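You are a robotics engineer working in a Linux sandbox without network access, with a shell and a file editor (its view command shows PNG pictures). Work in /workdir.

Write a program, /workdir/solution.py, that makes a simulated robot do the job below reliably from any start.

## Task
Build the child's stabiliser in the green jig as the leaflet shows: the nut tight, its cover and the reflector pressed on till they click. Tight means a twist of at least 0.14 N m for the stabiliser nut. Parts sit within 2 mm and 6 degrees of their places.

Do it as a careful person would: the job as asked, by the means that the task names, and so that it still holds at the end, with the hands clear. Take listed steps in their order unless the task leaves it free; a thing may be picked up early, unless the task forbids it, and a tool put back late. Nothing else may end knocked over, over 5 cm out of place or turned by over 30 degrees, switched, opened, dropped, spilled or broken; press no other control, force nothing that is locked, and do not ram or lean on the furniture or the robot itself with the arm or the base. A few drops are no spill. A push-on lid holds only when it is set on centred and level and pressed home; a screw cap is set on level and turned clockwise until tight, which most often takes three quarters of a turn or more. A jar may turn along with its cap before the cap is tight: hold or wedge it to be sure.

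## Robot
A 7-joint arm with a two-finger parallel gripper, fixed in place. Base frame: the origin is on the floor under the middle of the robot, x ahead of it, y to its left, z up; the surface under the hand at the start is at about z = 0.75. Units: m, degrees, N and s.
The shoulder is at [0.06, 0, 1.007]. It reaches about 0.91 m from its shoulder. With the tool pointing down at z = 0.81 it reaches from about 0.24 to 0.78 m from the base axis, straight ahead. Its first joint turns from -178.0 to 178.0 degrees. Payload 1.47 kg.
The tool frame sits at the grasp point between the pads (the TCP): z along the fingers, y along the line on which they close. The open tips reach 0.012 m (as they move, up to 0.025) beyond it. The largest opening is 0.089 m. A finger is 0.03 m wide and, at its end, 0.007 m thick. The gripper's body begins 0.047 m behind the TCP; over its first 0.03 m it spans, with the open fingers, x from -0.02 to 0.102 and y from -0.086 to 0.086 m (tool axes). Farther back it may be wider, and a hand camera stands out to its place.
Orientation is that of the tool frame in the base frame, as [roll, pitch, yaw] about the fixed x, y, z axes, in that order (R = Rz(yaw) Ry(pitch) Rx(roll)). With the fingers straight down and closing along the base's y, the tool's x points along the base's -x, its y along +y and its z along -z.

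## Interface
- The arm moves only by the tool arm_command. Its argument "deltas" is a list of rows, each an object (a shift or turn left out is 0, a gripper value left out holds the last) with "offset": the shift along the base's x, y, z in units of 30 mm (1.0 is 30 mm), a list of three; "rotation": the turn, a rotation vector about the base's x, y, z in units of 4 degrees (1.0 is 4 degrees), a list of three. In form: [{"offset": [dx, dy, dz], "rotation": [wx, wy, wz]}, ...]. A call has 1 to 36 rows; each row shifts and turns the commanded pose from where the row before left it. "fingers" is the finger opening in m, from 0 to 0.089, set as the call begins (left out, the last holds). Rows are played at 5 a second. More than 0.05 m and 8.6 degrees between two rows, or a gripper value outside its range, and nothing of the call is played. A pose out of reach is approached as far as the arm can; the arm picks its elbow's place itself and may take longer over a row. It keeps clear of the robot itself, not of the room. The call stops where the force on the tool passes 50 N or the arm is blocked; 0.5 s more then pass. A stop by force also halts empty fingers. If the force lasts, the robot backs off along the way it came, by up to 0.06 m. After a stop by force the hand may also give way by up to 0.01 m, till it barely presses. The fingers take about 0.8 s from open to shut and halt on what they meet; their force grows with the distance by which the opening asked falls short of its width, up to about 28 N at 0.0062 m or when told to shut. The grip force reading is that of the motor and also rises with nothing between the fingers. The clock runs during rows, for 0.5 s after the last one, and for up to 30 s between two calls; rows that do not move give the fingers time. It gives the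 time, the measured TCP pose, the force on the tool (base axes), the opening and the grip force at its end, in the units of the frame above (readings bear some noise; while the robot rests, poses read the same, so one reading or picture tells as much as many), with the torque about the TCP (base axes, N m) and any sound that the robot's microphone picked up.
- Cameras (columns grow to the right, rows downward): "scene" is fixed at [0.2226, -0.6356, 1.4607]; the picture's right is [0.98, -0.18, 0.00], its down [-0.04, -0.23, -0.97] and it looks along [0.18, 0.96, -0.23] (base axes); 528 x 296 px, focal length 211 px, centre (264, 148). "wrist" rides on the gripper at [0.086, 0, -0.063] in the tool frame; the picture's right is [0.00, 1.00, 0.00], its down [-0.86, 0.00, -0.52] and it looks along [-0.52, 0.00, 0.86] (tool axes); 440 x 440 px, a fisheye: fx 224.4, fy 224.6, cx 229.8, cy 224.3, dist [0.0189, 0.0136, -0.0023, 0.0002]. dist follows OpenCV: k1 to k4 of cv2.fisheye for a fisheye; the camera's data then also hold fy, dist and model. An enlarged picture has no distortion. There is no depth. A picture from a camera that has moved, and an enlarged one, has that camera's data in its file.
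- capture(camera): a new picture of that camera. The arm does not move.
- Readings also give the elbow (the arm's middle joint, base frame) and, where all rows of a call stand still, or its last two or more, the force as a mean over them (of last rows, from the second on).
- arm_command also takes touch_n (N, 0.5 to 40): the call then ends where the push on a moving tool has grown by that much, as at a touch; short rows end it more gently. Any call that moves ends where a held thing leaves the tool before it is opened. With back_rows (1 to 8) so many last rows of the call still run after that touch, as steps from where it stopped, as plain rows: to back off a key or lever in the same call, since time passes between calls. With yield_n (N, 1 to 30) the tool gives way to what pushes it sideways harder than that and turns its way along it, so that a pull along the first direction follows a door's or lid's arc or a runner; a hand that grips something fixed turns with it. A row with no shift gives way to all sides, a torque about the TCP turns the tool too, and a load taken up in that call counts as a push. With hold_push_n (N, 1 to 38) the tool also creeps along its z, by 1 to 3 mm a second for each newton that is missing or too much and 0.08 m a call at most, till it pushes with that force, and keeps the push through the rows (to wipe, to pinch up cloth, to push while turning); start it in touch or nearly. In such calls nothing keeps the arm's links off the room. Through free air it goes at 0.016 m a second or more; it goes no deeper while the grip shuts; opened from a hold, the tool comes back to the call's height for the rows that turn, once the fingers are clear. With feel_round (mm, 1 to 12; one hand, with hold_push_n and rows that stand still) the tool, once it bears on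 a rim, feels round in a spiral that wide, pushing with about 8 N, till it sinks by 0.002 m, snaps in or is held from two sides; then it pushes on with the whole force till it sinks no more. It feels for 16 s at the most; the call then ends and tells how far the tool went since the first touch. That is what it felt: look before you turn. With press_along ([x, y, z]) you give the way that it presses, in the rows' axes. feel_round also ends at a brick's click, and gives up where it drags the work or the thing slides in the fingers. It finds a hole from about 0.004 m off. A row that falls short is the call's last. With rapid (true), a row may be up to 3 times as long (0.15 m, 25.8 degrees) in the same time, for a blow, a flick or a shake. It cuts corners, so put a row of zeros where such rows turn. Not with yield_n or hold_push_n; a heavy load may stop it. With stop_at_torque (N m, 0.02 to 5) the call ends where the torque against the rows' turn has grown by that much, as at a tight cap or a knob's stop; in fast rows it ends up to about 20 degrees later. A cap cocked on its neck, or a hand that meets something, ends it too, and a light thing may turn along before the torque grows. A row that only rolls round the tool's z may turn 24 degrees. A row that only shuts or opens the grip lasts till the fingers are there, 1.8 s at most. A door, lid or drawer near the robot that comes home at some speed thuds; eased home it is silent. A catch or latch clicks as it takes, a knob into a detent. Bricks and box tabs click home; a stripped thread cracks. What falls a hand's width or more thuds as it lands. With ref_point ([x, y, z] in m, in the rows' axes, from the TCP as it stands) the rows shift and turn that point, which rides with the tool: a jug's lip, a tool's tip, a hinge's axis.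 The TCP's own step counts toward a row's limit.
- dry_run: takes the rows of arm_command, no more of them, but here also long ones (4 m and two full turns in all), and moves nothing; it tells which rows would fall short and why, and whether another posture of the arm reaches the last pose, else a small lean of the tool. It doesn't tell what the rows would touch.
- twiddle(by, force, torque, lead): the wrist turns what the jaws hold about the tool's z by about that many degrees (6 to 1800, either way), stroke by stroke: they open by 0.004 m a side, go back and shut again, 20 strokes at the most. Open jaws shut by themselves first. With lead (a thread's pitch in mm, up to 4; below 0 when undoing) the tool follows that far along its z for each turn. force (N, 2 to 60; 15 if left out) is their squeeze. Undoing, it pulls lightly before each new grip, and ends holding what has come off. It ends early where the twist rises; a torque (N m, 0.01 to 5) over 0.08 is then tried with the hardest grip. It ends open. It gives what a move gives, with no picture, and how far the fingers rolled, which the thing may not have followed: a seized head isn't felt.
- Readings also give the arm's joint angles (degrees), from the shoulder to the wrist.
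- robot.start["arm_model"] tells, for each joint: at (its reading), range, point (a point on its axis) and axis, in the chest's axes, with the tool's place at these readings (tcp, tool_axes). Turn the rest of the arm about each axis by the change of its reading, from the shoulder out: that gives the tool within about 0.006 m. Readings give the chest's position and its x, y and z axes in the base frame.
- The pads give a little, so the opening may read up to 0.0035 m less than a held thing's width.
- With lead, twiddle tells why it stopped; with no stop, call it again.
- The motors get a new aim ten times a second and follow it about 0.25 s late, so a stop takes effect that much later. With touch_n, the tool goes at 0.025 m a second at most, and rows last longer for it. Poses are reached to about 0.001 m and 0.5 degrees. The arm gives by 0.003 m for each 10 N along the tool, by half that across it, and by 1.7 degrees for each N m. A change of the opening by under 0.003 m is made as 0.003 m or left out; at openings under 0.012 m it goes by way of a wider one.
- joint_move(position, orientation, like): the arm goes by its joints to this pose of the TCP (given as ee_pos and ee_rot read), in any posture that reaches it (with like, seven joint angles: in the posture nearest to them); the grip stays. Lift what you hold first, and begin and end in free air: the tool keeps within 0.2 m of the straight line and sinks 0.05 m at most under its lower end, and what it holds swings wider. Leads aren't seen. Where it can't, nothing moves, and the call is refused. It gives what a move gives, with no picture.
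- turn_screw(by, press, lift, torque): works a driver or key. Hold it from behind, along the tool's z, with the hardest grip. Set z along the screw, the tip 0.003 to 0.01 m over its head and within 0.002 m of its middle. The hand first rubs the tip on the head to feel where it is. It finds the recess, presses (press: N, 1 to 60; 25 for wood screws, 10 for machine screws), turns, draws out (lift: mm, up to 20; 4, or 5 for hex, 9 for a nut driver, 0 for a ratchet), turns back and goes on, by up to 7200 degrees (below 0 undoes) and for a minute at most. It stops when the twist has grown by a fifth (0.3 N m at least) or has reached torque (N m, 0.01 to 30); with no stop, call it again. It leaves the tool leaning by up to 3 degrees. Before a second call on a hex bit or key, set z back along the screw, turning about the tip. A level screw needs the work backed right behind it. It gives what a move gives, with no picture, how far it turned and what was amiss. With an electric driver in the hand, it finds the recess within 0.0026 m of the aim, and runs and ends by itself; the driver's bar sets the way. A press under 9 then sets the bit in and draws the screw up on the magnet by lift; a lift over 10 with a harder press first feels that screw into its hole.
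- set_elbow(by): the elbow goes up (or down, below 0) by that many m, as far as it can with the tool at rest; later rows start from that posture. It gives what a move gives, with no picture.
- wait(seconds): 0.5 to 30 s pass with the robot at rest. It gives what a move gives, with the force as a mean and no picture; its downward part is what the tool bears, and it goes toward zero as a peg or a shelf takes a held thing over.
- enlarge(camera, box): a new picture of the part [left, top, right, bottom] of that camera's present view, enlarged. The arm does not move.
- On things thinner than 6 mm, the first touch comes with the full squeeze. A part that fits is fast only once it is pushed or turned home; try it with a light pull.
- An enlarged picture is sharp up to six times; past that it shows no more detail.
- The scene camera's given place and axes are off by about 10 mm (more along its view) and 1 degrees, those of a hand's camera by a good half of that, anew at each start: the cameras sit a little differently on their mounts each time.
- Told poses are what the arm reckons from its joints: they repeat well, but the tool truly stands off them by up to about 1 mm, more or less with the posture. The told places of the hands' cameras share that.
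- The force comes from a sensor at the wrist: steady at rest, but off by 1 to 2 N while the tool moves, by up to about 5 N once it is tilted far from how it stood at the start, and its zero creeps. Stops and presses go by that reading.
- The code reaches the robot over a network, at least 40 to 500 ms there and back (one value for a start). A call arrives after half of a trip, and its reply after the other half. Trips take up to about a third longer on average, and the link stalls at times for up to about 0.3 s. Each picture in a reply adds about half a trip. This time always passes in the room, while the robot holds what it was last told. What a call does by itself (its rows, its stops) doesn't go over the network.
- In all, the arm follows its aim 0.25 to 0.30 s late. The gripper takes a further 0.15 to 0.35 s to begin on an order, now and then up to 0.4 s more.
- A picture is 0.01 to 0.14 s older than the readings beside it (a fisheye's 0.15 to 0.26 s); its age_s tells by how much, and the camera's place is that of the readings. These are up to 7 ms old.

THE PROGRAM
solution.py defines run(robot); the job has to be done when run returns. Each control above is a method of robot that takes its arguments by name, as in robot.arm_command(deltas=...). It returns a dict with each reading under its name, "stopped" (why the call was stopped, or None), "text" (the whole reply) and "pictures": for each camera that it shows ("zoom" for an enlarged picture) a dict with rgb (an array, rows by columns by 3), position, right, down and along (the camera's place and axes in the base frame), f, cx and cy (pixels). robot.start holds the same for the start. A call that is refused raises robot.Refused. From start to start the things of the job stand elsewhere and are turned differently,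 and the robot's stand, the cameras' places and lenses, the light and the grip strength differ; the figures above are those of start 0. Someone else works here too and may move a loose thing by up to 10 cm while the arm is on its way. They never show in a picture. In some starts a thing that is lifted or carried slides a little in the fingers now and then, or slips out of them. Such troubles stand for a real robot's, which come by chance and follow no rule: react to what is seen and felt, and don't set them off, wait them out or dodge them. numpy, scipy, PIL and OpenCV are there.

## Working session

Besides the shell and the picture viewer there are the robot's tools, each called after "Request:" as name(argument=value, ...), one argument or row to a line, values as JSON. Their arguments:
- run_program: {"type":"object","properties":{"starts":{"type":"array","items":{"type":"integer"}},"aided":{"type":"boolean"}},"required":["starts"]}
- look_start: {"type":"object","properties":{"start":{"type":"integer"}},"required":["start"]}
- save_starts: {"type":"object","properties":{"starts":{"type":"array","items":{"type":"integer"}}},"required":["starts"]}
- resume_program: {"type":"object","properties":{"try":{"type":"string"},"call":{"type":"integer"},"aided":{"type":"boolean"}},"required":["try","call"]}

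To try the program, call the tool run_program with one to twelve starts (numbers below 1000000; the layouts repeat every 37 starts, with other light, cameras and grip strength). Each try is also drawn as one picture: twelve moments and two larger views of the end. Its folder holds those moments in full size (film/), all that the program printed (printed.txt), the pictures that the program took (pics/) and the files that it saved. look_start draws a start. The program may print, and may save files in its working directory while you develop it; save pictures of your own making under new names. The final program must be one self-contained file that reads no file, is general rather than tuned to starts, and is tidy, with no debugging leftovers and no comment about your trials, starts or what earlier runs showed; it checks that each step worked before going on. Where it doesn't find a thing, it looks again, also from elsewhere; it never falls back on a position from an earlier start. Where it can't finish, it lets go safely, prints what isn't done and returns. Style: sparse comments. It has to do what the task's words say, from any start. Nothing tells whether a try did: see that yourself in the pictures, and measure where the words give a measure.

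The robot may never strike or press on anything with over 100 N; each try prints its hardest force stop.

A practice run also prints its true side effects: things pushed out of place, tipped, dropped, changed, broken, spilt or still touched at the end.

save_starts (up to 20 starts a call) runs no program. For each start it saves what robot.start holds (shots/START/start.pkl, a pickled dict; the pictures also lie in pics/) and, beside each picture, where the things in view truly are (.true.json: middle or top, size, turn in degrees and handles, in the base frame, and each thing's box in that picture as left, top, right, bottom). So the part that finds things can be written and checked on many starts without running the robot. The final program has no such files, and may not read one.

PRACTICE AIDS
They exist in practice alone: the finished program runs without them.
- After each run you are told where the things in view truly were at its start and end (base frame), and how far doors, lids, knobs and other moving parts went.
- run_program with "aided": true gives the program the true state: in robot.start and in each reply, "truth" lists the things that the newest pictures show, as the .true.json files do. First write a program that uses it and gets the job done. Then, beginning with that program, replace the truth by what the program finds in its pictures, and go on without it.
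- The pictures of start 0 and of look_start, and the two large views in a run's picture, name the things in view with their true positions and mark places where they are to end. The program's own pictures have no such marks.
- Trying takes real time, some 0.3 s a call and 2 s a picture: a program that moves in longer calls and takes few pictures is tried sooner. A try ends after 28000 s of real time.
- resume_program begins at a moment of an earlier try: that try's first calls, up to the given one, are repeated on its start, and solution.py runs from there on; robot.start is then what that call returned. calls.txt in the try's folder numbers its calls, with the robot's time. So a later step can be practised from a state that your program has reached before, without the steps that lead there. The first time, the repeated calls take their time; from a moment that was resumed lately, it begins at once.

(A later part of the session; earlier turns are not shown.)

```bash
cd /workdir && cat src/c_things.py src/c_units.py
```

```text
# ---------------------------------------------------------------- the things

# The jig's frame lies on the bench under the socket, with x towards the post.
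PLATE = Box((-42, 168), (-30, 30), (0, 8))
POST = Box((127, 143), (-19, 19), (8, 102))
BOSS_TOP = 18.0
BENCH_FRONT = -121.0
SCREWS = vec((-33, -21, 8), (-33, 21, 8), (159, -21, 8), (159, 21, 8))
JIG_POINTS = np.vstack([Box((-42, 168), (-30, 30), (8, 8)).skin(5), POST.skin(5), drum(20, 8, 13), drum(17, 13, BOSS_TOP)])


def socket_shape(eye):
    return np.vstack([ring(16.9, BOSS_TOP), hexagon(17.6, BOSS_TOP)])


def jig_shape(eye):
    corners = [(-41.7, -29.8, 7.8), (167.6, -29.8, 7.8), (167.6, 29.8, 7.8), (-41.7, 29.8, 7.8)]
    rim = np.vstack([line(corners[k - 1], corners[k], (14, 44)[k % 2]) for k in range(4)])
    foot = facing(rim, eye) * (1, 1, 0, 1, 1, 1)
    edges = np.vstack([socket_shape(eye), facing(rim, eye, 180), foot])
    return edges[~POST.hides(eye, edges[:, :3], 1.0)]


# The leaflet's frame lies in its sheet, at the middle of the lower edge, with y up the page.
SHEET = Box((-210, 210), (0, 306), (-2, 0))
SHEET_SLOPE = Frame((0, 0, 0), turn(60, 0, 0))
LEAFLET_FOOT = Box((-210, 210), (0, 196), (0, 2))
LEAFLET_POINTS = np.vstack([SHEET_SLOPE(Box((-210, 210), (0, 306), (1, 1)).skin(8)), Box((-210, 210), (160, 196), (2, 2)).skin(10)])


def sheet_shape(eye):
    corners = [(-210, 220, 0), (-210, 0, 0), (210, 0, 0), (210, 220, 0)]
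    edges = np.vstack([line(a, b, 40) for a, b in zip(corners, corners[1:])])
    return np.c_[SHEET_SLOPE(edges[:, :3]), edges[:, 3:] @ SHEET_SLOPE.R.T]


def greenness(view):
    red, yellow, _ = tints(view.smooth)
    return ramp(-red, 0.08, 0.2) * ramp(yellow, 0.0, 0.1)


def spot_jig(view, level):
    """The place of a green plate of the jig's size in a wide picture, which way round unknown."""
    points = ground((*view.eye.p[:2], level + 6), 0, 520, 520, 4.0)
    seen = view.shows(points)
    green = view.sample(greenness(view), view.project(points)) * seen
    bare = view.sample(ramp(tints(view.smooth)[0], 0.03, 0.09), view.project(points)) * seen
    best = (0.0, None)
    for yaw in range(0, 180, 4):
        x, y = np.abs(np.moveaxis(ground((0, 0, 0), -yaw, 132, 132, 4.0)[..., :2], -1, 0))
        inside, around = (x < 100) & (y < 27), (x < 122) & (y < 49) & ((x > 108) | (y > 35))
        score = cv2.filter2D(green, -1, inside / inside.sum()) * cv2.filter2D(bare, -1, around / around.sum())
        if score.max() > best[0]:
            middle = points.reshape(-1, 3)[score.argmax()]
            best = (score.max(), upright((*middle[:2], level), yaw))
    return best[1] if best[0] > 0.45 else None


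def spot_leaflet(view, near, bench_tint, reach, swing):
    """The leaflet's place, searched for round the frame given, or None."""
    red, yellow, light = tints(view.smooth)
    paper = ramp(red + yellow - sum(bench_tint[:2]), -0.12, -0.24) * ramp(red, -0.15, -0.08) * ramp(light - bench_tint[2], -0.5, -0.2)
    edges = sheet_shape(None)
    outward = np.cross(edges[:, 3:], SHEET_SLOPE.R[:, 2])
    scores, frames = [], [near]
    for step, turn_step in ((10, 3.0), (3, 1.0)):
        best, shifts = (0.0, frames[-1]), grid_of(reach, step)
        for angle in np.arange(-swing, swing + 0.1, turn_step):
            frame = frames[-1] * upright((0, 0, 0), angle)
            inner, outer = (view.sample(paper, view.project(frame(edges[::2, :3] + side * outward[::2]) + shifts[:, None]))
                            for side in (-step - 3, step + 3))
            score = (inner * (1 - outer)).mean(1)
            if score.max() > best[0]:
                best = (score.max(), frame.moved(shifts[score.argmax()]))
        scores.append(best[0])
        frames.append(best[1])
        reach, swing = 12, 3
    return fit([view], sheet_shape, frames[-1], (4, 4, 0, 0, 0, 1.5), (4, 2))[0] if max(scores) > 0.4 else None
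# A part's frame lies at the foot of its axis.
def bolt_shape(eye):
    head = hexagon(16.9, 6.4)
    head = head[~Box((-5, 5), (-5, 5), (6.4, 65)).hides(eye, head[:, :3])]
    return np.vstack([head, circles(eye, (4.0, 65, 90), (4.85, 64.1, 0)), flanks(4.9, 42, 62, eye)])


def washer_shape(eye):
    """The chamfers can be told from the rims only from the side."""
    if eye[2] > 0.93 * norm(eye):
        return circles(eye, (12.4, 2.3, 90), (5.5, 2.3, 90))
    return circles(eye, (12.0, 2.5, 90), (12.47, 1.9, 30), (12.47, 0.35, 0), (5.72, 2.5, 90), (5.33, 2.1, 150), (5.33, 0.35, 180))


def bush_shape(eye):
    return np.vstack([circles(eye, (5.28, 33.4, 135), (5.86, 34, 90), (7.1, 34, 90), (7.55, 33.5, 45), (7.55, 0.45, 0)), flanks(7.5, 8, 32, eye)])


def wheel_shape(eye):
    rim = ring(46.95, 21.0, 96)
    return np.vstack([ring(7.8, 32.8), ring(14.7, 33.0), rim[~Box((-14, 14), (-14, 14), (0, 33)).hides(eye, rim[:, :3])]])


def nut_shape(eye):
    return np.vstack([hexagon(16.9, 8.4), facing(hexagon(16.9, 0), eye), ring(5.3, 8.4, 32)])


def cover_shape(eye):
    return np.vstack([circles(eye, (11.95, 15.2, 180), (12.75, 0.4, 0)), flanks(12.85, 1, 13, eye)])


def reflector_shape(eye):
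    return circles(eye, (8.92, 15, 90), (10.62, 12.1, 32), (11.5, 11.65, 0), (11.5, 5.05, 0))


# The leg's frame lies under its bolt hole, with x towards the slot.
LEG_BEND = [(0, 0), (65, 0), (99, 36), (152, 36)]
REFLECTOR_HOLE = 42.0


def leg_shape(eye):
    edges = [ring(5.35, 4, 32), ring(2.8, 4, 16, x=REFLECTOR_HOLE), ring(12.9, 4, 24, 90, 270), ring(12.9, 40, 24, -90, 90, 152)]
    for (x0, z0), (x1, z1) in zip(LEG_BEND, LEG_BEND[1:]):
        edges += [line((x0, y, z0 + 4), (x1, y, z1 + 4), 16) for y in (-12.9, 12.9)]
    return np.vstack(edges)


LEG_BOXES = [Box((-13, 66), (-13, 13), (0, 4)), Box((97, 165), (-13, 13), (36, 40)),
             Box((0, 50), (-13, 13), (0, 4), Frame((65, 0, 0), turn(0, -46.6, 0)))]
LEG_REST = [Box((-8, 152), (-22, 22), (-20, -12)), Box((8, 32), (-22, 22), (-12, 0)), Box((122, 150), (-22, 22), (-12, 36))]
PEG_BOARD = [Box((-25, 25), (-25, 25), (-20, -10)), Box((-3, 3), (-3, 3), (-10, 4))]


class Kind:
    """A sort of part, made of drums or boxes; a period of 60 makes the first drum a hexagon. The fingers
    close to width round the point grip, and their lowest corner stays above low. It counts as seen when
    a picture shows the share bar of its outline."""

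    def __init__(self, name, stuffs, from_above, bar, width, grip, low, drums=(), boxes=(), bore=(0, 0), period=0, two_way=False):
        self.name, self.stuffs, self.from_above, self.bar = name, stuffs, from_above, bar
        self.width, self.grip, self.low = width, vec(*grip), low
        self.drums, self.slabs, self.bore, self.period, self.two_way = drums, boxes, bore, period, two_way
        self.boxes = list(boxes) + [Box((-r, r), (-r, r), z) for r, *z in drums]
        self.body = np.vstack([box.skin() for box in boxes] + [drum(*size) for size in drums])
        self.middle = (self.body.min(0) + self.body.max(0)) / 2
        self.size = np.ptp(self.body, axis=0).max() / 2
        self.round = drums[period == 60:]
        edges = [ring(r, z, min(int(4 * r), 90)) for r, *ends in self.round for z in ends]
        edges += [ring(bore[0], z, int(4 * bore[0])) for z in (0, bore[1])]
        if period == 60:
            radius, _, top = drums[0]
            edges += [hexagon(radius * 3 ** 0.5, z)[::2] for z in (0, top)]
            edges += [line(corner, corner + UP * top, 4) for corner in ring(radius, 0, 6)[:, :3]]
        if boxes:
            edges += [from_above(None), from_above(None) - (0, 0, 4, 0, 0, 0)]
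        self.edges = np.vstack(edges)

    def contains(self, points):
        r, z = np.hypot(points[..., 0], points[..., 1]), points[..., 2]
        inside = [(r < radius - (0.2, 1.4)[(radius, low, high) not in self.round]) & (z > low - 0.01) & (z < high + 0.01)
                  for radius, low, high in self.drums] + [box.distance(points) < -0.2 for box in self.slabs]
        return np.any(inside, 0) & ~((r < self.bore[0] + 0.1) & (z < self.bore[1] + 0.1))

    def outline(self, eye):
        """All the edges that the eye sees."""
        edges = np.vstack([self.edges] + [flanks(r, low, high, eye, int((high - low) / 2)) for r, low, high in self.round])
        way = (eye - self.middle) / norm(eye - self.middle)
        return edges[~self.contains(edges[:, None, :3] + np.geomspace(0.7, 2 * self.size, 16)[:, None] * way).any(1)]

    def shape(self, eye):
        """From above, only the edges that show best."""
        away = eye - self.grip
        return self.from_above(eye) if away[2] > 0.3 * norm(away) else self.outline(eye)


BOLT = Kind("bolt", ["steel", "tinted"], bolt_shape, 0.6, 10, (0, 0, 52), 34, [(9.8, 0, 6.4), (5, 6.4, 65)], period=60)
WASHER = Kind("washer", ["steel", "tinted"], washer_shape, 0.55, 25, (0, 0, 2.5), -2, [(12.5, 0, 2.5)], bore=(5.4, 2.5), two_way=True)
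BUSH = Kind("bush", ["brass"], bush_shape, 0.55, 15, (0, 0, 24), 10, [(7.5, 0, 34)], bore=(5.3, 34), two_way=True)
WHEEL = Kind("wheel", ["pink"], wheel_shape, 0.55, 30, (0, 0, 28), 21, [(58, 0, 21), (15, 21, 33)], bore=(7.8, 33))
# Between hub and rim the wheel is sunk.
RECESS, RECESS_FLOOR = 44.0, 13.8
WHEEL.body = np.vstack([WHEEL.body[norm(WHEEL.body[:, :2]) > RECESS], drum(15, RECESS_FLOOR, 33), ring(RECESS, 21, 120)[:, :3],
                        *(ring(r, RECESS_FLOOR, int(r))[:, :3] for r in (22, 30, 38))])
LEG = Kind("leg", ["steel"], leg_shape, 0.4, 26, (58, 0, 2), -7, boxes=LEG_BOXES, period=360)
NUT = Kind("nut", ["steel", "tinted"], nut_shape, 0.62, 17, (0, 0, 5.5), 1.6, [(9.8, 0, 8.4)], bore=(5.3, 8.4), period=60, two_way=True)
COVER = Kind("cover", ["black", "steel"], cover_shape, 0.7, 26, (0, 0, 9), 2, [(12.9, 0, 15), (1, 15, 18)], bore=(10.5, 14))
REFLECTOR = Kind("reflector", ["orange", "black", "steel"], reflector_shape, 0.7, 23, (0, 0, 10), 6, [(2.6, 0, 5), (11.5, 5, 12.2), (9.5, 12.2, 14.8)])


class Part:
    def __init__(self, kind, frame, fallen=False):
        self.kind, self.frame, self.fallen = kind, frame, fallen

    @property
    def middle(self):
        return self.frame(self.kind.middle)

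    def points(self):
        return self.frame(self.kind.body)


def colours(view, bench_tint, boxes):
    """Maps of how well each pixel of an enlarged picture shows each stuff, and of what is in sight."""
    red, yellow, light = (tint - bench for tint, bench in zip(tints(view.smooth), bench_tint))
    grey = ramp(red + yellow, -0.13, -0.25) * ramp(red, -0.36, -0.27) * ramp(red, 0.05, -0.03)
    maps = {"steel": grey * ramp(light, -0.85, -0.45), "black": grey * ramp(light, -0.25, -0.5),
            "pink": ramp(red, 0.1, 0.25) * ramp(yellow, -0.2, -0.35), "orange": ramp(red, 0.02, 0.1) * ramp(yellow, 0.12, 0.3),
            "brass": ramp(yellow, 0.15, 0.35) * ramp(red, 0.4, 0.3), "dark": ramp(light, -0.7, -1.3),
            "tinted": ramp(yellow, -0.08, -0.16) * ramp(red, 0.4, 0.28) * ramp(red, -0.42, -0.33) * ramp(light, -0.9, -0.6),
            "green": greenness(view), "bench": ramp(np.abs(red + yellow), 0.2, 0.1) * ramp(np.abs(red), 0.12, 0.07) * ramp(light, -1.1, -0.8)}
    maps.update({"no " + name: 1 - shade for name, shade in maps.items()})
    pixels = np.dstack(np.meshgrid(*[np.arange(2.0, size, 4) for size in view.rgb.shape[1::-1]]))
    in_sight = cv2.erode(view.shows(view.eye.p + view.ray(pixels) * 2000, boxes, 3.0).astype(np.float32), np.ones((3, 3)))
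    return maps, cv2.resize(in_sight, view.rgb.shape[1::-1])


def rings(z, *radii):
    return np.vstack([ring(r, z, 10)[:, :3] for r in radii])


def bars(x0, x1, y, z0, z1=None):
    return np.vstack([line((x0, side, z0), (x1, side, z0 if z1 is None else z1), 6)[:, :3] for side in (-y, y)])


# The stuffs that show above the spot where a part stands; the leg's spot lies under its flat end.
MARKS = {
    BOLT: [("steel", rings(65, 2)), ("steel", rings(6.4, 7)), ("no steel", rings(6, 14)), ("no steel", rings(65, 9))],
    WASHER: [("steel", rings(2.5, 7.5, 10.5)), ("no steel", rings(2.5, 3.5)), ("no steel", rings(2.5, 15.5))],
    BUSH: [("brass", rings(34, 6.3)), ("dark", rings(34, 3)), ("no dark", rings(34, 6.8)), ("no brass", rings(34, 11))],
    WHEEL: [("pink", rings(33, 11)), ("pink", rings(21, 44)), ("steel", rings(21, 52)), ("no pink", rings(21, 52))],
    LEG: [("steel", bars(-45, 15, 8, 4)), ("steel", bars(45, 110, 9, 40)), ("steel", bars(15, 49, 7, 4, 40)),
          ("no steel", bars(-50, 15, 18, 4)), ("no steel", bars(50, 110, 18, 40)),
          ("no steel", bars(66, 102, 1, 40)), ("no steel", rings(4, 2) - (50, 0, 0))],
    NUT: [("steel", rings(8.4, 7)), ("no steel", rings(8.4, 3)), ("no steel", rings(8.4, 12))],
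    COVER: [("black", rings(16, 4, 9)), ("no black", rings(12, 17))],
    REFLECTOR: [("orange", rings(15, 3, 8)), ("no orange", rings(15, 13))],
}


# The leans at which a part stays on level ground.
RESTS = {BOLT: (0, 94), WASHER: (0,), BUSH: (0, 90), WHEEL: (0,), LEG: (), NUT: (0, 90), COVER: (0, 90, 180), REFLECTOR: (0, 29, 180)}


class Sight:
    """An enlarged picture sorted into stuffs."""

    def __init__(self, view, bench_tint, boxes):
        self.view = view
        self.maps, self.in_sight = colours(view, bench_tint, boxes)

    def read(self, stuff, points):
        """How much of the stuff shows at the points, and whether they are in sight."""
        pixels = self.view.project(points)
        return self.view.sample(self.maps[stuff], pixels), self.view.sample(self.in_sight, pixels)

    def beside(self, known, margin):
        """A map of what is in sight and not among the known points."""
        image = self.in_sight.copy()
        radii = np.clip(margin * self.view.focal[0] / norm(known - self.view.eye.p), 1, 40).astype(int).tolist()
        for pixel, radius in zip(np.clip(self.view.project(known), -999, 999).astype(int).tolist(), radii):
            cv2.circle(image, pixel, radius, 0, -1)
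        return image

    def evidence(self, kind, known):
        """A map that is 1 where the part's stuff shows, -1 on plain ground and 0 on known things."""
        free = self.beside(known, 4)
        own = np.max([self.maps[stuff] * (self.in_sight if stuff in ("pink", "orange") else free) for stuff in kind.stuffs], 0)
        plain = np.max([self.maps[stuff] for stuff in ("bench", "green", "pink") if stuff not in kind.stuffs], 0)
        return (own - plain * (1 - own) * self.in_sight).astype(np.float32)

    def likeness(self, marks, spots, R):
        score, sure = np.ones(len(spots)), np.ones(len(spots))
        for stuff, points in marks:
            shade, seen = self.read(stuff, spots[:, None] + points @ R.T)
            score *= (shade * seen).sum(1) / (seen.sum(1) + 1e-6)
            sure = np.minimum(sure, ramp(seen.mean(1), 0.5, 0.9))
        return score, sure


def spot_parts(sights, kind, spots):
    """Scores and frames of the likeliest places of an upright part among the spots."""
    stuff, points = MARKS[kind][0]
    probe, headings, origin = (UP * 4, range(0, 360, 4), (-50, 0, 0)) if kind is LEG else (points[0], (0,), (0, 0, 0))
    hints = [sight.read(stuff, spots + probe) for sight in sights]
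    near = spots[sum(shade * seen for shade, seen in hints) > 0.3 * sum(seen for _, seen in hints) + 0.1][:30000]
    found = []
    for heading in headings if len(near) else ():
        scores, sure = np.moveaxis([sight.likeness(MARKS[kind], near, turn(0, 0, heading)) for sight in sights], 1, 0)
        score = (scores * sure).sum(0) / np.maximum(sure.sum(0), 1)
        for _ in range(5):
            best = score.argmax()
            if score[best] > 0.15:
                found.append((score[best], upright(near[best], heading) * Frame(origin)))
            score[norm(near - near[best]) < 15] = 0
    return sorted(found, key=lambda find: -find[0])


def blobs(sight, kind, known, level):
    """The places, at about that level, of patches that may be the part."""
    view = sight.view
    patches = cv2.morphologyEx((sight.evidence(kind, known) > 0.5).astype(np.uint8), cv2.MORPH_OPEN, np.ones((3, 3)))
    _, _, stats, middles = cv2.connectedComponentsWithStats(cv2.morphologyEx(patches, cv2.MORPH_CLOSE, np.ones((5, 5))))
    for (_, _, wide, high, area), way in zip(stats[1:], view.ray(middles[1:])):
        point = view.eye.p + way * (level - view.eye.p[2]) / way[2]
        scale = view.scale(point)
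        if area / scale ** 2 > 5 * kind.size and max(wide, high) / scale < 2.7 * kind.size + 4:
            yield point


def attitudes(kind):
    """The turns in which a part may have come to lie."""
    if kind is LEG:
        return np.array([turn(0, 0, yaw) @ turn(0, pitch, 0) @ turn(roll, 0, 0)
                         for yaw, pitch, roll in product(range(0, 360, 5), range(-28, 29, 7), (0, 18, -18, 90, -90, 180))])
    lowest = 0.5 if kind is WHEEL else -0.3 if kind is BOLT else -0.1 if kind.two_way else -1
    leans = np.degrees(np.arccos(np.linspace(1, lowest, int(min(0.75 * kind.size ** 2, 600) * (1 - lowest)))))
    return np.array([turn(0, 0, 137.5 * k) @ turn(0, lean, 0) @ turn(0, 0, roll)
                     for k, lean in enumerate(leans) for roll in range(0, 60, 20 if kind is NUT else 60)])


def rough_poses(shade, kind, guess, level):
    """For each patch of space near the guess that looks like the part in all views, the frames that fill it best."""
    step, reach = 1.2 + kind.size / 30, kind.size + 22
    corner = vec(*guess[:2] - reach - 2 * kind.size, level - 2 * kind.size)
    shape = ((vec(*guess[:2] + reach + 2 * kind.size, level + 120 + 2 * kind.size) - corner) / step).astype(int)
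    cells = corner + step * np.indices(shape).reshape(3, -1).T
    inside = (np.abs(cells - vec(*guess[:2], level + 60)) < (reach + kind.size, reach + kind.size, 64)).all(1)
    volume = np.full(len(cells), -1, np.float32)
    volume[inside] = np.concatenate([shade(chunk) for chunk in np.array_split(cells[inside], 40)])
    cells = cells[(volume > 0.55) & (norm((cells - guess)[:, :2]) < reach) & (cells[:, 2] > level)]
    strides, centre, turns = (shape[1] * shape[2], shape[2], 1), kind.body.mean(0), attitudes(kind)
    bodies = np.round((kind.body[::len(kind.body) // 60 + 1] - centre) @ turns.transpose(0, 2, 1) / step).astype(int) @ strides
    for _ in range(3):
        if len(cells) < 10:
            return
        crowd = cKDTree(cells).query_ball_point(cells, min(kind.size, 12), return_length=True)
        middle = cells[np.argmax(crowd * np.exp(-(2 * norm((cells - guess)[:, :2]) / reach) ** 2))]
        for _ in range(6):
            middle = cells[norm(cells - middle) < 1.3 * kind.size].mean(0)
        cells = cells[norm(cells - middle) > 1.2 * kind.size]
        places = middle + cube_of(kind.size / 4 - 3, step)
        indices = np.round((places - corner) / step).astype(int) @ strides
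        fills = np.array([volume[indices[:, None] + body].mean(1) for body in bodies]) - norm(places - middle) / kind.size / 10
        yield [Frame(places[fills[k].argmax()] - turns[k] @ centre, turns[k]) for k in np.argsort(-fills.max(1))[:200]]


def resting_poses(views, shade, kind, guess, boxes, floor):
    """For each way in which the part can rest on level ground, the frame near the guess that suits the views best."""
    spots = floor(guess + grid_of(kind.size / 2 + 22, 1.0))
    for lean in RESTS[kind]:
        turns = [turn(0, 0, yaw) @ turn(0, lean, 0) for yaw in (range(0, 360, 8) if lean % 180 else range(0, kind.period or 1, 8))]
        frames = [Frame(guess - R @ kind.middle * (1, 1, 0) - UP * (kind.body @ R[2]).min(), R) for R in turns]
        shifts = spots - guess
        fills = np.mean([shade(point + shifts) for frame in frames[::9] for point in frame(kind.body[::len(kind.body) // 20])], 0)
        shifts = shifts[fills > 0.6 * fills.max()]
        if len(shifts):
            yield rank(views, kind.outline, frames, shifts, boxes, 0.6, 0.3)[0]


SHOWN = {}
def find_pose(sights, kind, guess, known, boxes, floor):
    """The frame of a part that lies anyhow near the guess, from several views, and the share of its outline found."""
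    views, maps = [sight.view for sight in sights], [sight.evidence(kind, known) for sight in sights]
    fits, spin = [(0.0, 0.0, None)], 15 * bool(kind.period)

    def shade(points):
        return np.mean([view.sample(image, view.project(points[None])) for view, image in zip(views, maps)], 0)[0]

    def lens_agrees(sight, frame):
        front = frame.local(sight.view.eye.p)[2] > 10
        orange = sight.read("orange", frame(rings(14 if front else 5, 4, 8)))[0].mean()
        return orange if front else 1 - orange

    def judge(frame, slack, axes, bonus=1.0):
        frame, support = max((fit(views, kind.outline, frame, slack, reaches, boxes, axes)
                              for reaches in ((2.5, 1.5, 1.0, 0.6, 0.4), (0.8, 0.6, 0.5, 0.4))), key=lambda f: f[1])
        points = frame(kind.body)
        shown = shade(points).mean()
        merit = (support - 0.25) * sum(len(view.outline(kind.outline, frame, boxes)) for view in views) * (0.6 + shown)
        merit *= bonus * ramp((points - floor(points))[:, 2].min(), -12, -5)
        if kind is REFLECTOR:
            merit *= 0.2 + np.mean([lens_agrees(sight, frame) for sight in sights])
        fits.append((merit, support * ramp(shown, -0.1, 0.2), frame)); SHOWN[id(frame)] = shown

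    for frame in resting_poses(views, shade, kind, guess, boxes, floor):
        judge(frame, (3, 3, 0.15, 0, 0, 8 * bool(kind.period or frame.lean % 180 > 1)), np.eye(3), 1.25)
        judge(frame, (3, 3, 3, 10, 10, spin), frame.R)
    for frames in rough_poses(shade, kind, guess, floor(guess - 1000)[2]):
        if max(fits, key=lambda f: f[0])[1] > 0.65:
            break
        tried = []
        for frame in rank(views, kind.outline, frames, cube_of(6, 1.2), boxes, 0.8, 0.3):
            if len(tried) < 8 and all(norm(turn_of(frame.R @ other.R.T)) > 12 if kind is LEG else frame.R[:, 2] @ other.R[:, 2] < 0.985
                                      for other in tried):
                tried.append(frame)
                judge(frame, (3, 3, 3, 10, 10, spin), frame.R)
    _, support, frame = max(fits, key=lambda f: f[0])
    if support and kind.two_way and frame.lean > 90:
        frame = frame * Frame(2 * kind.middle, turn(0, 180, 0))
    return frame, support
```

```bash
cd /workdir && cat src/d_site.py src/e_find.py
```

```text
# ---------------------------------------------------------------- the workplace

class Site:
    """What stands where, and how the hand gets round it."""

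    def __init__(self, robot):
        self.arm = Arm(robot)
        self.camera = Camera(self.arm)
        self.level = 750.0
        self.jig = self.leaflet = self.bench_tint = None
        self.loose = []
        self.built = []
        self.stands = []
        self.clutter = self.bulk = np.zeros((0, 3))

    # -- keeping clear

    def screens(self):
        """What may hide a loose part."""
        boxes = [box.at(part.frame) for part in self.built if part.kind is not WHEEL for box in part.kind.boxes]
        return [SHEET.at(self.leaflet * SHEET_SLOPE), POST.at(self.jig)] + boxes

    def obstacles(self, without=()):
        points = [self.leaflet(LEAFLET_POINTS), self.jig(JIG_POINTS), self.bulk] + [box.skin() for box in self.stands]
        return np.vstack(points + [part.points() for part in self.loose + self.built if part not in without])

    def clearance(self, tool, gap, points, load=()):
        """The least distance, up to 25, from the hand and what it holds to the points and the bench."""
        middles, halves = half_hand(round(gap))
        heights = tool(middles)[:, 2] - halves @ np.abs(tool.R[2]) - self.level
        heights[:2] += 10
        least = min(25, heights.min(), norm(points - self.arm.wrist_point(tool)).min(initial=200) - 65)
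        local = tool.local(points)
        near = local[(np.abs(local - (23, 0, -138)) < (105, 105, 185)).all(1)]
        near[:, 1] = np.abs(near[:, 1])
        least = box_distance(near[:, None], middles, halves).min(initial=least)
        for box in load:
            height = tool(box.frame(box.middle))[2] - box.half @ np.abs(tool.R[2] @ box.frame.R) - self.level
            least = min(height, box.distance(local).min(initial=least))
        return least

    def peril(self, tool, box):
        """Grows with the chance that a thing which slips here rolls off the bench."""
        _, inward, height = self.jig.local(tool(box.frame(box.middle)))
        scatter = 12 + max(height - 35, 0)
        return scatter / (scatter + max(inward - BENCH_FRONT, 0))

    def route(self, goal, load=()):
        """A way to the goal that rises only where something is in the way; a load is kept low and away from the edge."""
        arm, points, step = self.arm, np.vstack([self.obstacles(), self.clutter]), 20 if load else 26
        ends = [arm.tool, goal]
        room = [self.clearance(end, arm.gap, points, load) - 1.5 for end in ends]
        if room[1] < -2:
            raise Trouble("something is in the hand's way")

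        def free(pose):
            need = [r + 0.2 * norm((pose.p - end.p)[:2]) + 0.3 * norm(turn_of(pose.R @ end.R.T)) for r, end in zip(room, ends)]
            if min(norm((pose.p - end.p)[:2]) for end in ends) < 1:
                need = [n - np.clip(r - 2, 0, 14) for n, r in zip(need, room)]
            return (arm.reaches(pose, 16) or min(norm((pose.p - end.p)[:2]) for end in ends) < 30) \
                and self.clearance(pose, arm.gap, points, load) > min(14, *need)

        def lifted(pose, z):
            return pose if any(pose is end and z == end.p[2] for end in ends) else arm.pulled_in(pose.moved(UP * (z - pose.p[2])))

        def lowest(pose):
            floor = min(end.p[2] for end in ends) if load and pose not in ends else pose.p[2]
            return next((z for z in np.arange(floor, self.level + 450, 7) if pose in ends or free(lifted(pose, z))), np.inf)

        ways = []
        for front in (np.inf, 0, -30, -50, -70) if load else (np.inf, 0, -50):
            stops = [ends[0]] + [end.moved(self.jig.R[:, 1] * (front - self.jig.local(end.p)[1]))
                                 for end in ends if self.jig.local(end.p)[1] > front + 10] + [goal]
            track = [ends[0]] + [pose for a, b in zip(stops, stops[1:]) for pose in arm.between(a, b, step)]
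            heights, k = np.array([lowest(pose) for pose in track]), np.arange(len(track))
            heights = (heights - 1.5 * step * np.maximum(np.abs(k - k[:, None]) - 1, 0)).max(1)
            for extra in (0, 15, 40, 80) if np.isfinite(heights).all() else ():
                stops = [ends[0]] + [lifted(pose, z + extra) for pose, z in zip(track, heights)] + [goal]
                way = [pose for a, b in zip(stops, stops[1:]) for pose in arm.between(a, b, step + 1, 8.3)]
                if all(free(pose) for pose in way):
                    ways.append((sum(self.peril(pose, load[0]) if load else 4 for pose in way) + (not load) * max(pose.p[2] for pose in way), way))
                    break
        if not ways:
            raise Trouble("there is no free way for the hand")
        return min(ways, key=lambda way: way[0])[1]

    def go(self, goal, load=()):
        arm = self.arm
        if not load and arm.tangled():
            arm.shift(UP * max(5, self.level + 330 - arm.tool.p[2]))
            self.swing_over(self.jig(0, -60, 0))
        way = self.route(goal, load)
        rows = 7 if max(tool_angles(pose)[1] for pose in way) > 40 else 34
        for k in range(0, len(way), rows):
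            arm.raise_elbow()
            if not arm.follow(way[k:k + rows]):
                break
        if norm(arm.tool.p - goal.p) + norm(turn_of(arm.tool.R @ goal.R.T)) > 8 or arm.reply["stopped"]:
            raise Trouble("the move ended early")

    def viewpoint(self, point, height, aside=(0, 0, 0)):
        """A pose from which the camera looks down on the point."""
        arm, mount, points = self.arm, self.camera.mount, self.obstacles()
        inward = (arm.shoulder - point) * (1, 1, 0)
        options = []
        for pull, roll, tilt in product(range(0, 281, 35), range(-135, 136, 30), (0, 15, 30)):
            eye = point + UP * height + aside + inward / norm(inward) * pull
            R = tool_frame(eye, bearing(-inward) - roll, tilt).R
            tool = Frame(eye - R @ mount.p, R)
            sight = tool.R.T @ (point - eye)
            off_best = np.degrees(np.arccos(sight @ turn(0, -16, 0)[:, 2] / norm(sight)))
            if off_best < 32 and arm.reaches(tool):
                options.append((pull + 3 * off_best + 0.3 * abs(arm.wrist_roll(tool) - arm.wrist_roll(arm.tool)), len(options), eye, tool))
        for screens in (self.screens(), self.screens()[:1]):
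            for _, _, eye, tool in sorted(options):
                if not any(box.hides(eye, point, 8) for box in screens) and self.clearance(tool, arm.gap, points) > 20:
                    return tool
        raise Trouble("there is no place to look from")

    # -- finding the jig

    def find_jig(self):
        arm, camera = self.arm, self.camera
        arm.shift(UP * max(5, self.level + 370 - arm.tool.p[2]), fingers=OPEN / 1000)
        first = np.clip(bearing(arm.tool.p - arm.shoulder), -60, 60)
        headings = sorted(np.arange(-100, 101, 40), key=lambda h: abs(h - first))
        for heading in [first] + headings:
            self.swing_over(upright(arm.shoulder, heading)(420, 0, 0))
            plate = spot_jig(camera.wide(), self.level)
            if plate is None:
                continue
            self.swing_over(plate.p)
            wide = camera.wide()
            plate = spot_jig(wide, self.level)
            if plate is None:
                continue
            view = camera.close(plate.p, 125)
            ways = [search(view, jig_shape, spins(plate * upright((-63 * side, 0, 0), 90 - 90 * side), range(-4, 5)), grid_of(12, 1))
                    for side in (1, -1)]
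            sockets = [fit([view], socket_shape, way, (3, 3, 5, 0, 0, 2), (2, 1))[1] for way in ways]
            self.jig = fit([view], jig_shape, ways[int(np.argmax(sockets))], (3, 3, 5, 0, 0, 2), (2, 1))[0]
            if max(sockets) > 0.5:
                self.read_bench(wide)
                self.find_leaflet(wide)
                return
        raise Trouble("the jig was not found")

    def swing_over(self, point):
        out = point - self.arm.shoulder
        spot = upright((*self.arm.shoulder[:2], self.level + 360), bearing(out))(np.clip(np.hypot(*out[:2]) - 60, 340, 520), 0, 0)
        self.arm.swing_to(tool_frame(spot, bearing(out), 20))
        self.arm.rest()

    def read_bench(self, view):
        strip = ground(self.jig(0, -60, 0), self.jig.yaw, 180, 25, 5)
        self.bench_tint = np.median(np.array(tints(view.sample(view.smooth, view.project(strip))))[:, view.shows(strip)], axis=1)

    def find_leaflet(self, view):
        self.leaflet = spot_leaflet(view, self.leaflet or self.jig * upright((60, 120, 0)), self.bench_tint, 130, 27)
        if self.leaflet is None:
            raise Trouble("the leaflet was not found")

    def calibrate(self):
        """Finds the jig's place and the camera's mount error together, from views all round."""
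        views, points = [], self.obstacles()
        stations = [(60, 10, (30, -50, 210), 125), (120, 0, (0, -30, 160), 70), (180, 28, (10, 0, 170), 70),
                    (180, 0, (0, 0, 135), 60), (180, -18, (20, -10, 200), 125), (235, 0, (0, -10, 140), 60),
                    (-50, 0, (-20, -30, 170), 70), (0, 20, (-40, -30, 170), 70)]
        poses = [(tool_frame(self.jig(place), self.jig.yaw + yaw, tilt), radius) for yaw, tilt, place, radius in stations]
        for tool, radius in sorted(poses, key=lambda pose: self.arm.wrist_roll(pose[0])):
            if self.arm.reaches(tool) and self.clearance(tool, self.arm.gap, points) > 22:
                self.go(tool)
                views.append(self.camera.close(self.jig(radius - 55, 0, 12), radius))
        if len(views) < 4:
            raise Trouble("too few views of the jig")
        seen = []
        for view in views:
            way = search(view, jig_shape, spins(self.jig, range(-2, 3)), grid_of(20, 0.8))
            seen.append(fit([view], jig_shape, way, (3, 3, 6, 1, 1, 2), (2.5, 1.2, 0.6))[0])

        def unpack(x):
            return (self.jig.moved(x[:3]) * upright((0, 0, 0), x[3]), Frame(x[4:7], turn(*x[7:])))

        x = np.zeros(10)
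        for reach in (1.0, 0.6, 0.4, 0.3):
            pairs = [match(view, jig_shape, way, reach) for view, way in zip(views, seen)]

            def misses(x):
                jig, error = unpack(x)
                return np.concatenate([softened(miss(jig, view.told * error), reach) * weight
                                       for view, (miss, weight) in zip(views, pairs)] + [x[4:7] / 20, x[7:] / 3])

            x = least_squares(misses, x, method="lm").x
            jig, error = unpack(x)
            for view in views:
                view.eye = view.told * error
            seen = [fit([view], jig_shape, jig, (0.4, 0.4, 0.4, 0, 0, 0), (0.6,))[0] for view in views]
        self.jig, self.camera.error, self.level = jig, error, jig.p[2]
        self.leaflet = self.leaflet.moved(UP * (self.level - self.leaflet.p[2]))
        if np.median([norm(way.p - jig.p) for way in seen]) > 0.8:
            raise Trouble("the views of the jig do not agree")


# ---------------------------------------------------------------- finding the parts

STATIONS = [(-380, 40), (-270, 190), (-250, 10), (-110, -10), (30, -30), (170, -30), (300, -10), (380, 150)]
FAR_STATIONS = [(520, -20), (540, 150), (-480, 0), (-440, 220)]
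STANDS = {WASHER: PEG_BOARD, LEG: LEG_REST}
STAND_HEIGHT = 20.0


class Finder(Site):
    def __init__(self, robot):
        super().__init__(robot)
        self.last_seen = {}
        self.bare = np.zeros((0, 4))
        self.looks = 0
        self.finds = []

    def on_ground(self, points):
        """The points put down on the bench or on what stands there."""
        points = points * (1, 1, 0) + UP * self.level
        heights = self.level + 8 * (PLATE.at(self.jig).distance(points + UP) < 0)
        for wheel in (part.frame.p for part in self.built if part.kind is WHEEL):
            away = norm((points - wheel)[..., :2])
            heights = np.where(away < 56, wheel[2] + np.where(away < RECESS, RECESS_FLOOR, 21), heights)
        return points + UP * (heights - self.level)[..., None]

    def on_stand(self, part):
        return part.kind in STANDS and part.frame.lean < 8 and abs(part.frame.p[2] - self.level - STAND_HEIGHT) < 4 \
            and PLATE.at(self.jig).distance(part.frame.p) > 25

    def note(self, part):
        self.loose.append(part)
        if self.on_stand(part):
            self.stands += [box.at(part.frame) for box in STANDS[part.kind]]

    def forget(self, part):
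        self.loose.remove(part)
        self.last_seen[part.kind] = part.middle

    def known(self):
        """Points on the parts whose places are known, of the wheel only on its tyre."""
        return np.vstack([self.jig(SCREWS)] + [part.frame(part.kind.body[(part.kind is not WHEEL) | (norm(part.kind.body[:, :2]) > 46)])
                                               for part in self.loose + self.built])

    def sight(self, view):
        return Sight(view, self.bench_tint, self.screens())

    def look_from(self, point, height, aside, radius):
        """A picture of the point from above and a shift aside, or None where the hand cannot get."""
        try:
            self.go(self.viewpoint(point, height, aside))
        except Trouble:
            return None
        return self.camera.close(point, radius)

    def look_round(self, point, radius):
        """Pictures of the point from three sides."""
        self.looks += 1
        asides = [upright((0, 0, 0), self.jig.yaw + 120 * k + 50 * self.looks)(70, 0, 0) for k in range(3)]
        return [view for view in (self.look_from(point, 115 + 1.25 * radius, aside, radius) for aside in asides) if view]

    def look_at(self, part, margin=9):
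        return self.camera.close(part.middle, part.kind.size * 1.1 + margin)

    def survey(self, wanted):
        """Looks over the whole bench and lists the loose parts that stand as they are meant to."""
        self.arm.fingers(OPEN)
        views = []
        for station in sorted(STATIONS, reverse=self.jig.local(self.arm.tool.p)[0] > 30):
            views.append(self.look_from(self.jig(*station, 0), 330, np.zeros(3), 175))
            if station[0] == 30 and views[-1]:
                self.find_leaflet(self.camera.wide())
        sights = [self.sight(view) for view in views if view]
        if len(sights) < 4:
            raise Trouble("too few views of the bench")
        self.loose = []
        for kind in dict.fromkeys(wanted):
            self.detect(sights, kind, wanted.count(kind))
        self.map_bench(sights)

    def detect(self, sights, kind, count):
        spots = ground(self.jig(0, 90, 0), self.jig.yaw, 540, 215, 3 if kind.size > 40 else 1.5)
        found = spot_parts(sights, kind, self.on_ground(spots))
        if kind in STANDS:
            found += [(score * 1.4, frame) for score, frame in spot_parts(sights, kind, spots + UP * STAND_HEIGHT)]
        for _, frame in sorted(found, key=lambda find: -find[0]):
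            part = Part(kind, frame)
            alike = [other for other in self.loose + self.built if other.kind is kind]
            if count and all(norm((part.middle - other.middle)[:2]) > 20 for other in alike):
                self.note(part)
                count -= 1

    def map_bench(self, sights):
        """Notes how wide the bench is bare at each spot, and what else lies about; big things count as tall."""
        step, self.bulk = 3.0, np.zeros((0, 3))
        known, spots = self.obstacles(), ground(self.jig(0, 90, 0), self.jig.yaw, 540, 215, step)

        def shows_bench(points):
            return np.max([np.prod(sight.read("bench", points), 0) for sight in sights], 0) > 0.5

        def apart(points, others):
            return cKDTree(others[:, :2]).query(points[..., :2])[0]

        bare = cv2.medianBlur(shows_bench(spots).astype(np.uint8), 3)
        under_parts = apart(spots, np.vstack([self.jig.p] + [part.points() for part in self.loose])) < 10
        self.bare = np.dstack([spots, cv2.distanceTransform(bare | under_parts, cv2.DIST_L2, 5) * step])[::3, ::3].reshape(-1, 4)
        clutter, bulk = [], [self.bulk]
        for sight in sights:
            strange = sight.view.sample(sight.beside(known, 10) * sight.maps["no bench"].astype(np.float32), sight.view.project(spots)) > 0.5
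            strange &= (self.jig.local(spots)[..., 1] > BENCH_FRONT + 30) & (LEAFLET_FOOT.at(self.leaflet).distance(spots) > 8)
            _, patches, stats, _ = cv2.connectedComponentsWithStats(cv2.morphologyEx(strange.astype(np.uint8), cv2.MORPH_OPEN, np.ones((4, 4))))
            clutter.append(((patches > 0) & (bare == 0))[::2, ::2])
            big = spots[::2, ::2][((patches > 0) & (stats[patches, 4] * step ** 2 > 2500))[::2, ::2]]
            for height in (20, 50, 80) if len(big) else ():
                points = big + (sight.view.eye.p - big) * height / (sight.view.eye.p[2] - self.level)
                bulk.append(points[~shows_bench(points[None])[0]])
        self.clutter = spots[::2, ::2][np.any(clutter, 0)] + UP * 12
        self.bulk = np.unique(np.round(np.vstack(bulk) / 6), axis=0) * 6

    def free_spots(self, kind):
        """Bare spots well away from other things, the assembly and the bench's edge; the roomy and near ones first."""
        spots, local = self.bare[:, :3], self.jig.local(self.bare[:, :3])
        room = np.minimum(self.bare[:, 3], cKDTree(self.obstacles()[:, :2]).query(spots[:, :2])[0]) - min(kind.size, 45)
        away = norm((spots - self.arm.shoulder)[:, :2])
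        cost = norm(spots - self.arm.tool.p) - 12 * np.minimum(room, 45) + 4 * np.maximum(-40 - local[:, 1], 0)
        cost[(room < 5) | (local[:, 1] < BENCH_FRONT + 50) | (norm(local[:, :2]) < 100 + kind.size) | (away < 330) | (away > 640)] = np.inf
        chosen = []
        while len(chosen) < 6 and np.isfinite(cost.min()):
            chosen.append(spots[cost.argmin()])
            cost[norm(spots - chosen[-1]) < 45] = np.inf
        return chosen

    def seek(self, kind):
        """Looks for a part however it lies, first where it was last seen and then all over the bench.
        A find that has led nowhere before counts for less."""
        self.arm.fingers(OPEN)
        near = self.last_seen.get(kind, self.jig.p) * (1, 1, 0) + UP * self.level
        finds = [(0.33, None)]
        for spot in self.suspects(kind, near):
            part, support = self.locate(kind, spot)
            if part:
                before = sum(norm(part.middle - find) < 6 for find in self.finds)
                finds.append((support - min(0.06 * before, max(0, support - 0.36)), part))
                if finds[-1][0] > (0.4 if kind is WHEEL else 0.5):
                    break
        _, part = max(finds, key=lambda find: find[0])
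        if part:
            self.finds.append(part.middle)
            self.note(part)
        return part

    def suspects(self, kind, near):
        """Goes from view to view and gives each new spot at which something of the part's colour shows."""
        stations = sorted((self.jig(*station, 0) for station in STATIONS + FAR_STATIONS), key=lambda station: norm(station - near))
        tried = []
        for place in [near] * 3 + stations:
            self.looks += 1
            view = self.look_from(place, 330, upright((0, 0, 0), 137 * self.looks)(70, 0, 0), 175)
            spots = blobs(self.sight(view), kind, self.known(), self.level + 8) if view else ()
            for spot in sorted(spots, key=lambda spot: norm(spot - near)):
                if self.jig.local(spot)[1] > BENCH_FRONT - 10 and norm((spot - self.arm.shoulder)[:2]) < 900 \
                        and norm(spot - place) < 180 and all(norm(spot - other) > 20 for other in tried):
                    tried.append(spot)
                    yield self.on_ground(spot)

    def locate(self, kind, spot):
        sights = [self.sight(view) for view in self.look_round(spot + UP * 10, kind.size * 1.2 + 30)]
        frame, support = find_pose(sights, kind, spot, self.known(), self.screens(), self.on_ground) if len(sights) > 1 else (None, 0)
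        return frame and Part(kind, frame, fallen=True), support

    def measure(self, part):
        """Takes a close look at a loose part, to find exactly where it is; gives the picture."""
        kind, screens = part.kind, self.screens()
        self.go(self.viewpoint(part.middle + UP * 5, 170))
        view = self.look_at(part, 18)
        frames, angles, fits = [part.frame], (0,), []
        if not part.fallen:
            spots = ground(part.middle, 0, 16 + kind.size / 3, 16 + kind.size / 3, 1.0)
            spots = spots * (1, 1, 0) + UP * (self.level + STAND_HEIGHT) if self.on_stand(part) else self.on_ground(spots)
            frames += [frame for _, frame in spot_parts([self.sight(view)], kind, spots)[:1]]
            angles = {0: (0,), 60: range(0, 60, 4), 360: range(-9, 10)}[kind.period]
        for frame in frames:
            frame = search(view, kind.shape, spins(frame, angles, frame(kind.middle)), grid_of(5, 0.3), screens)
            fits.append(fit([view], kind.shape, frame, (2, 2, 0.3, 0, 0, 3 * bool(kind.period)), boxes=screens))
        frame, support = max(fits, key=lambda f: f[1])
        if support < (0.33 if part.fallen else kind.bar):
            self.forget(part)
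            raise Trouble(f"the {kind.name} is not where it seemed to be")
        part.frame = frame
        return view
```

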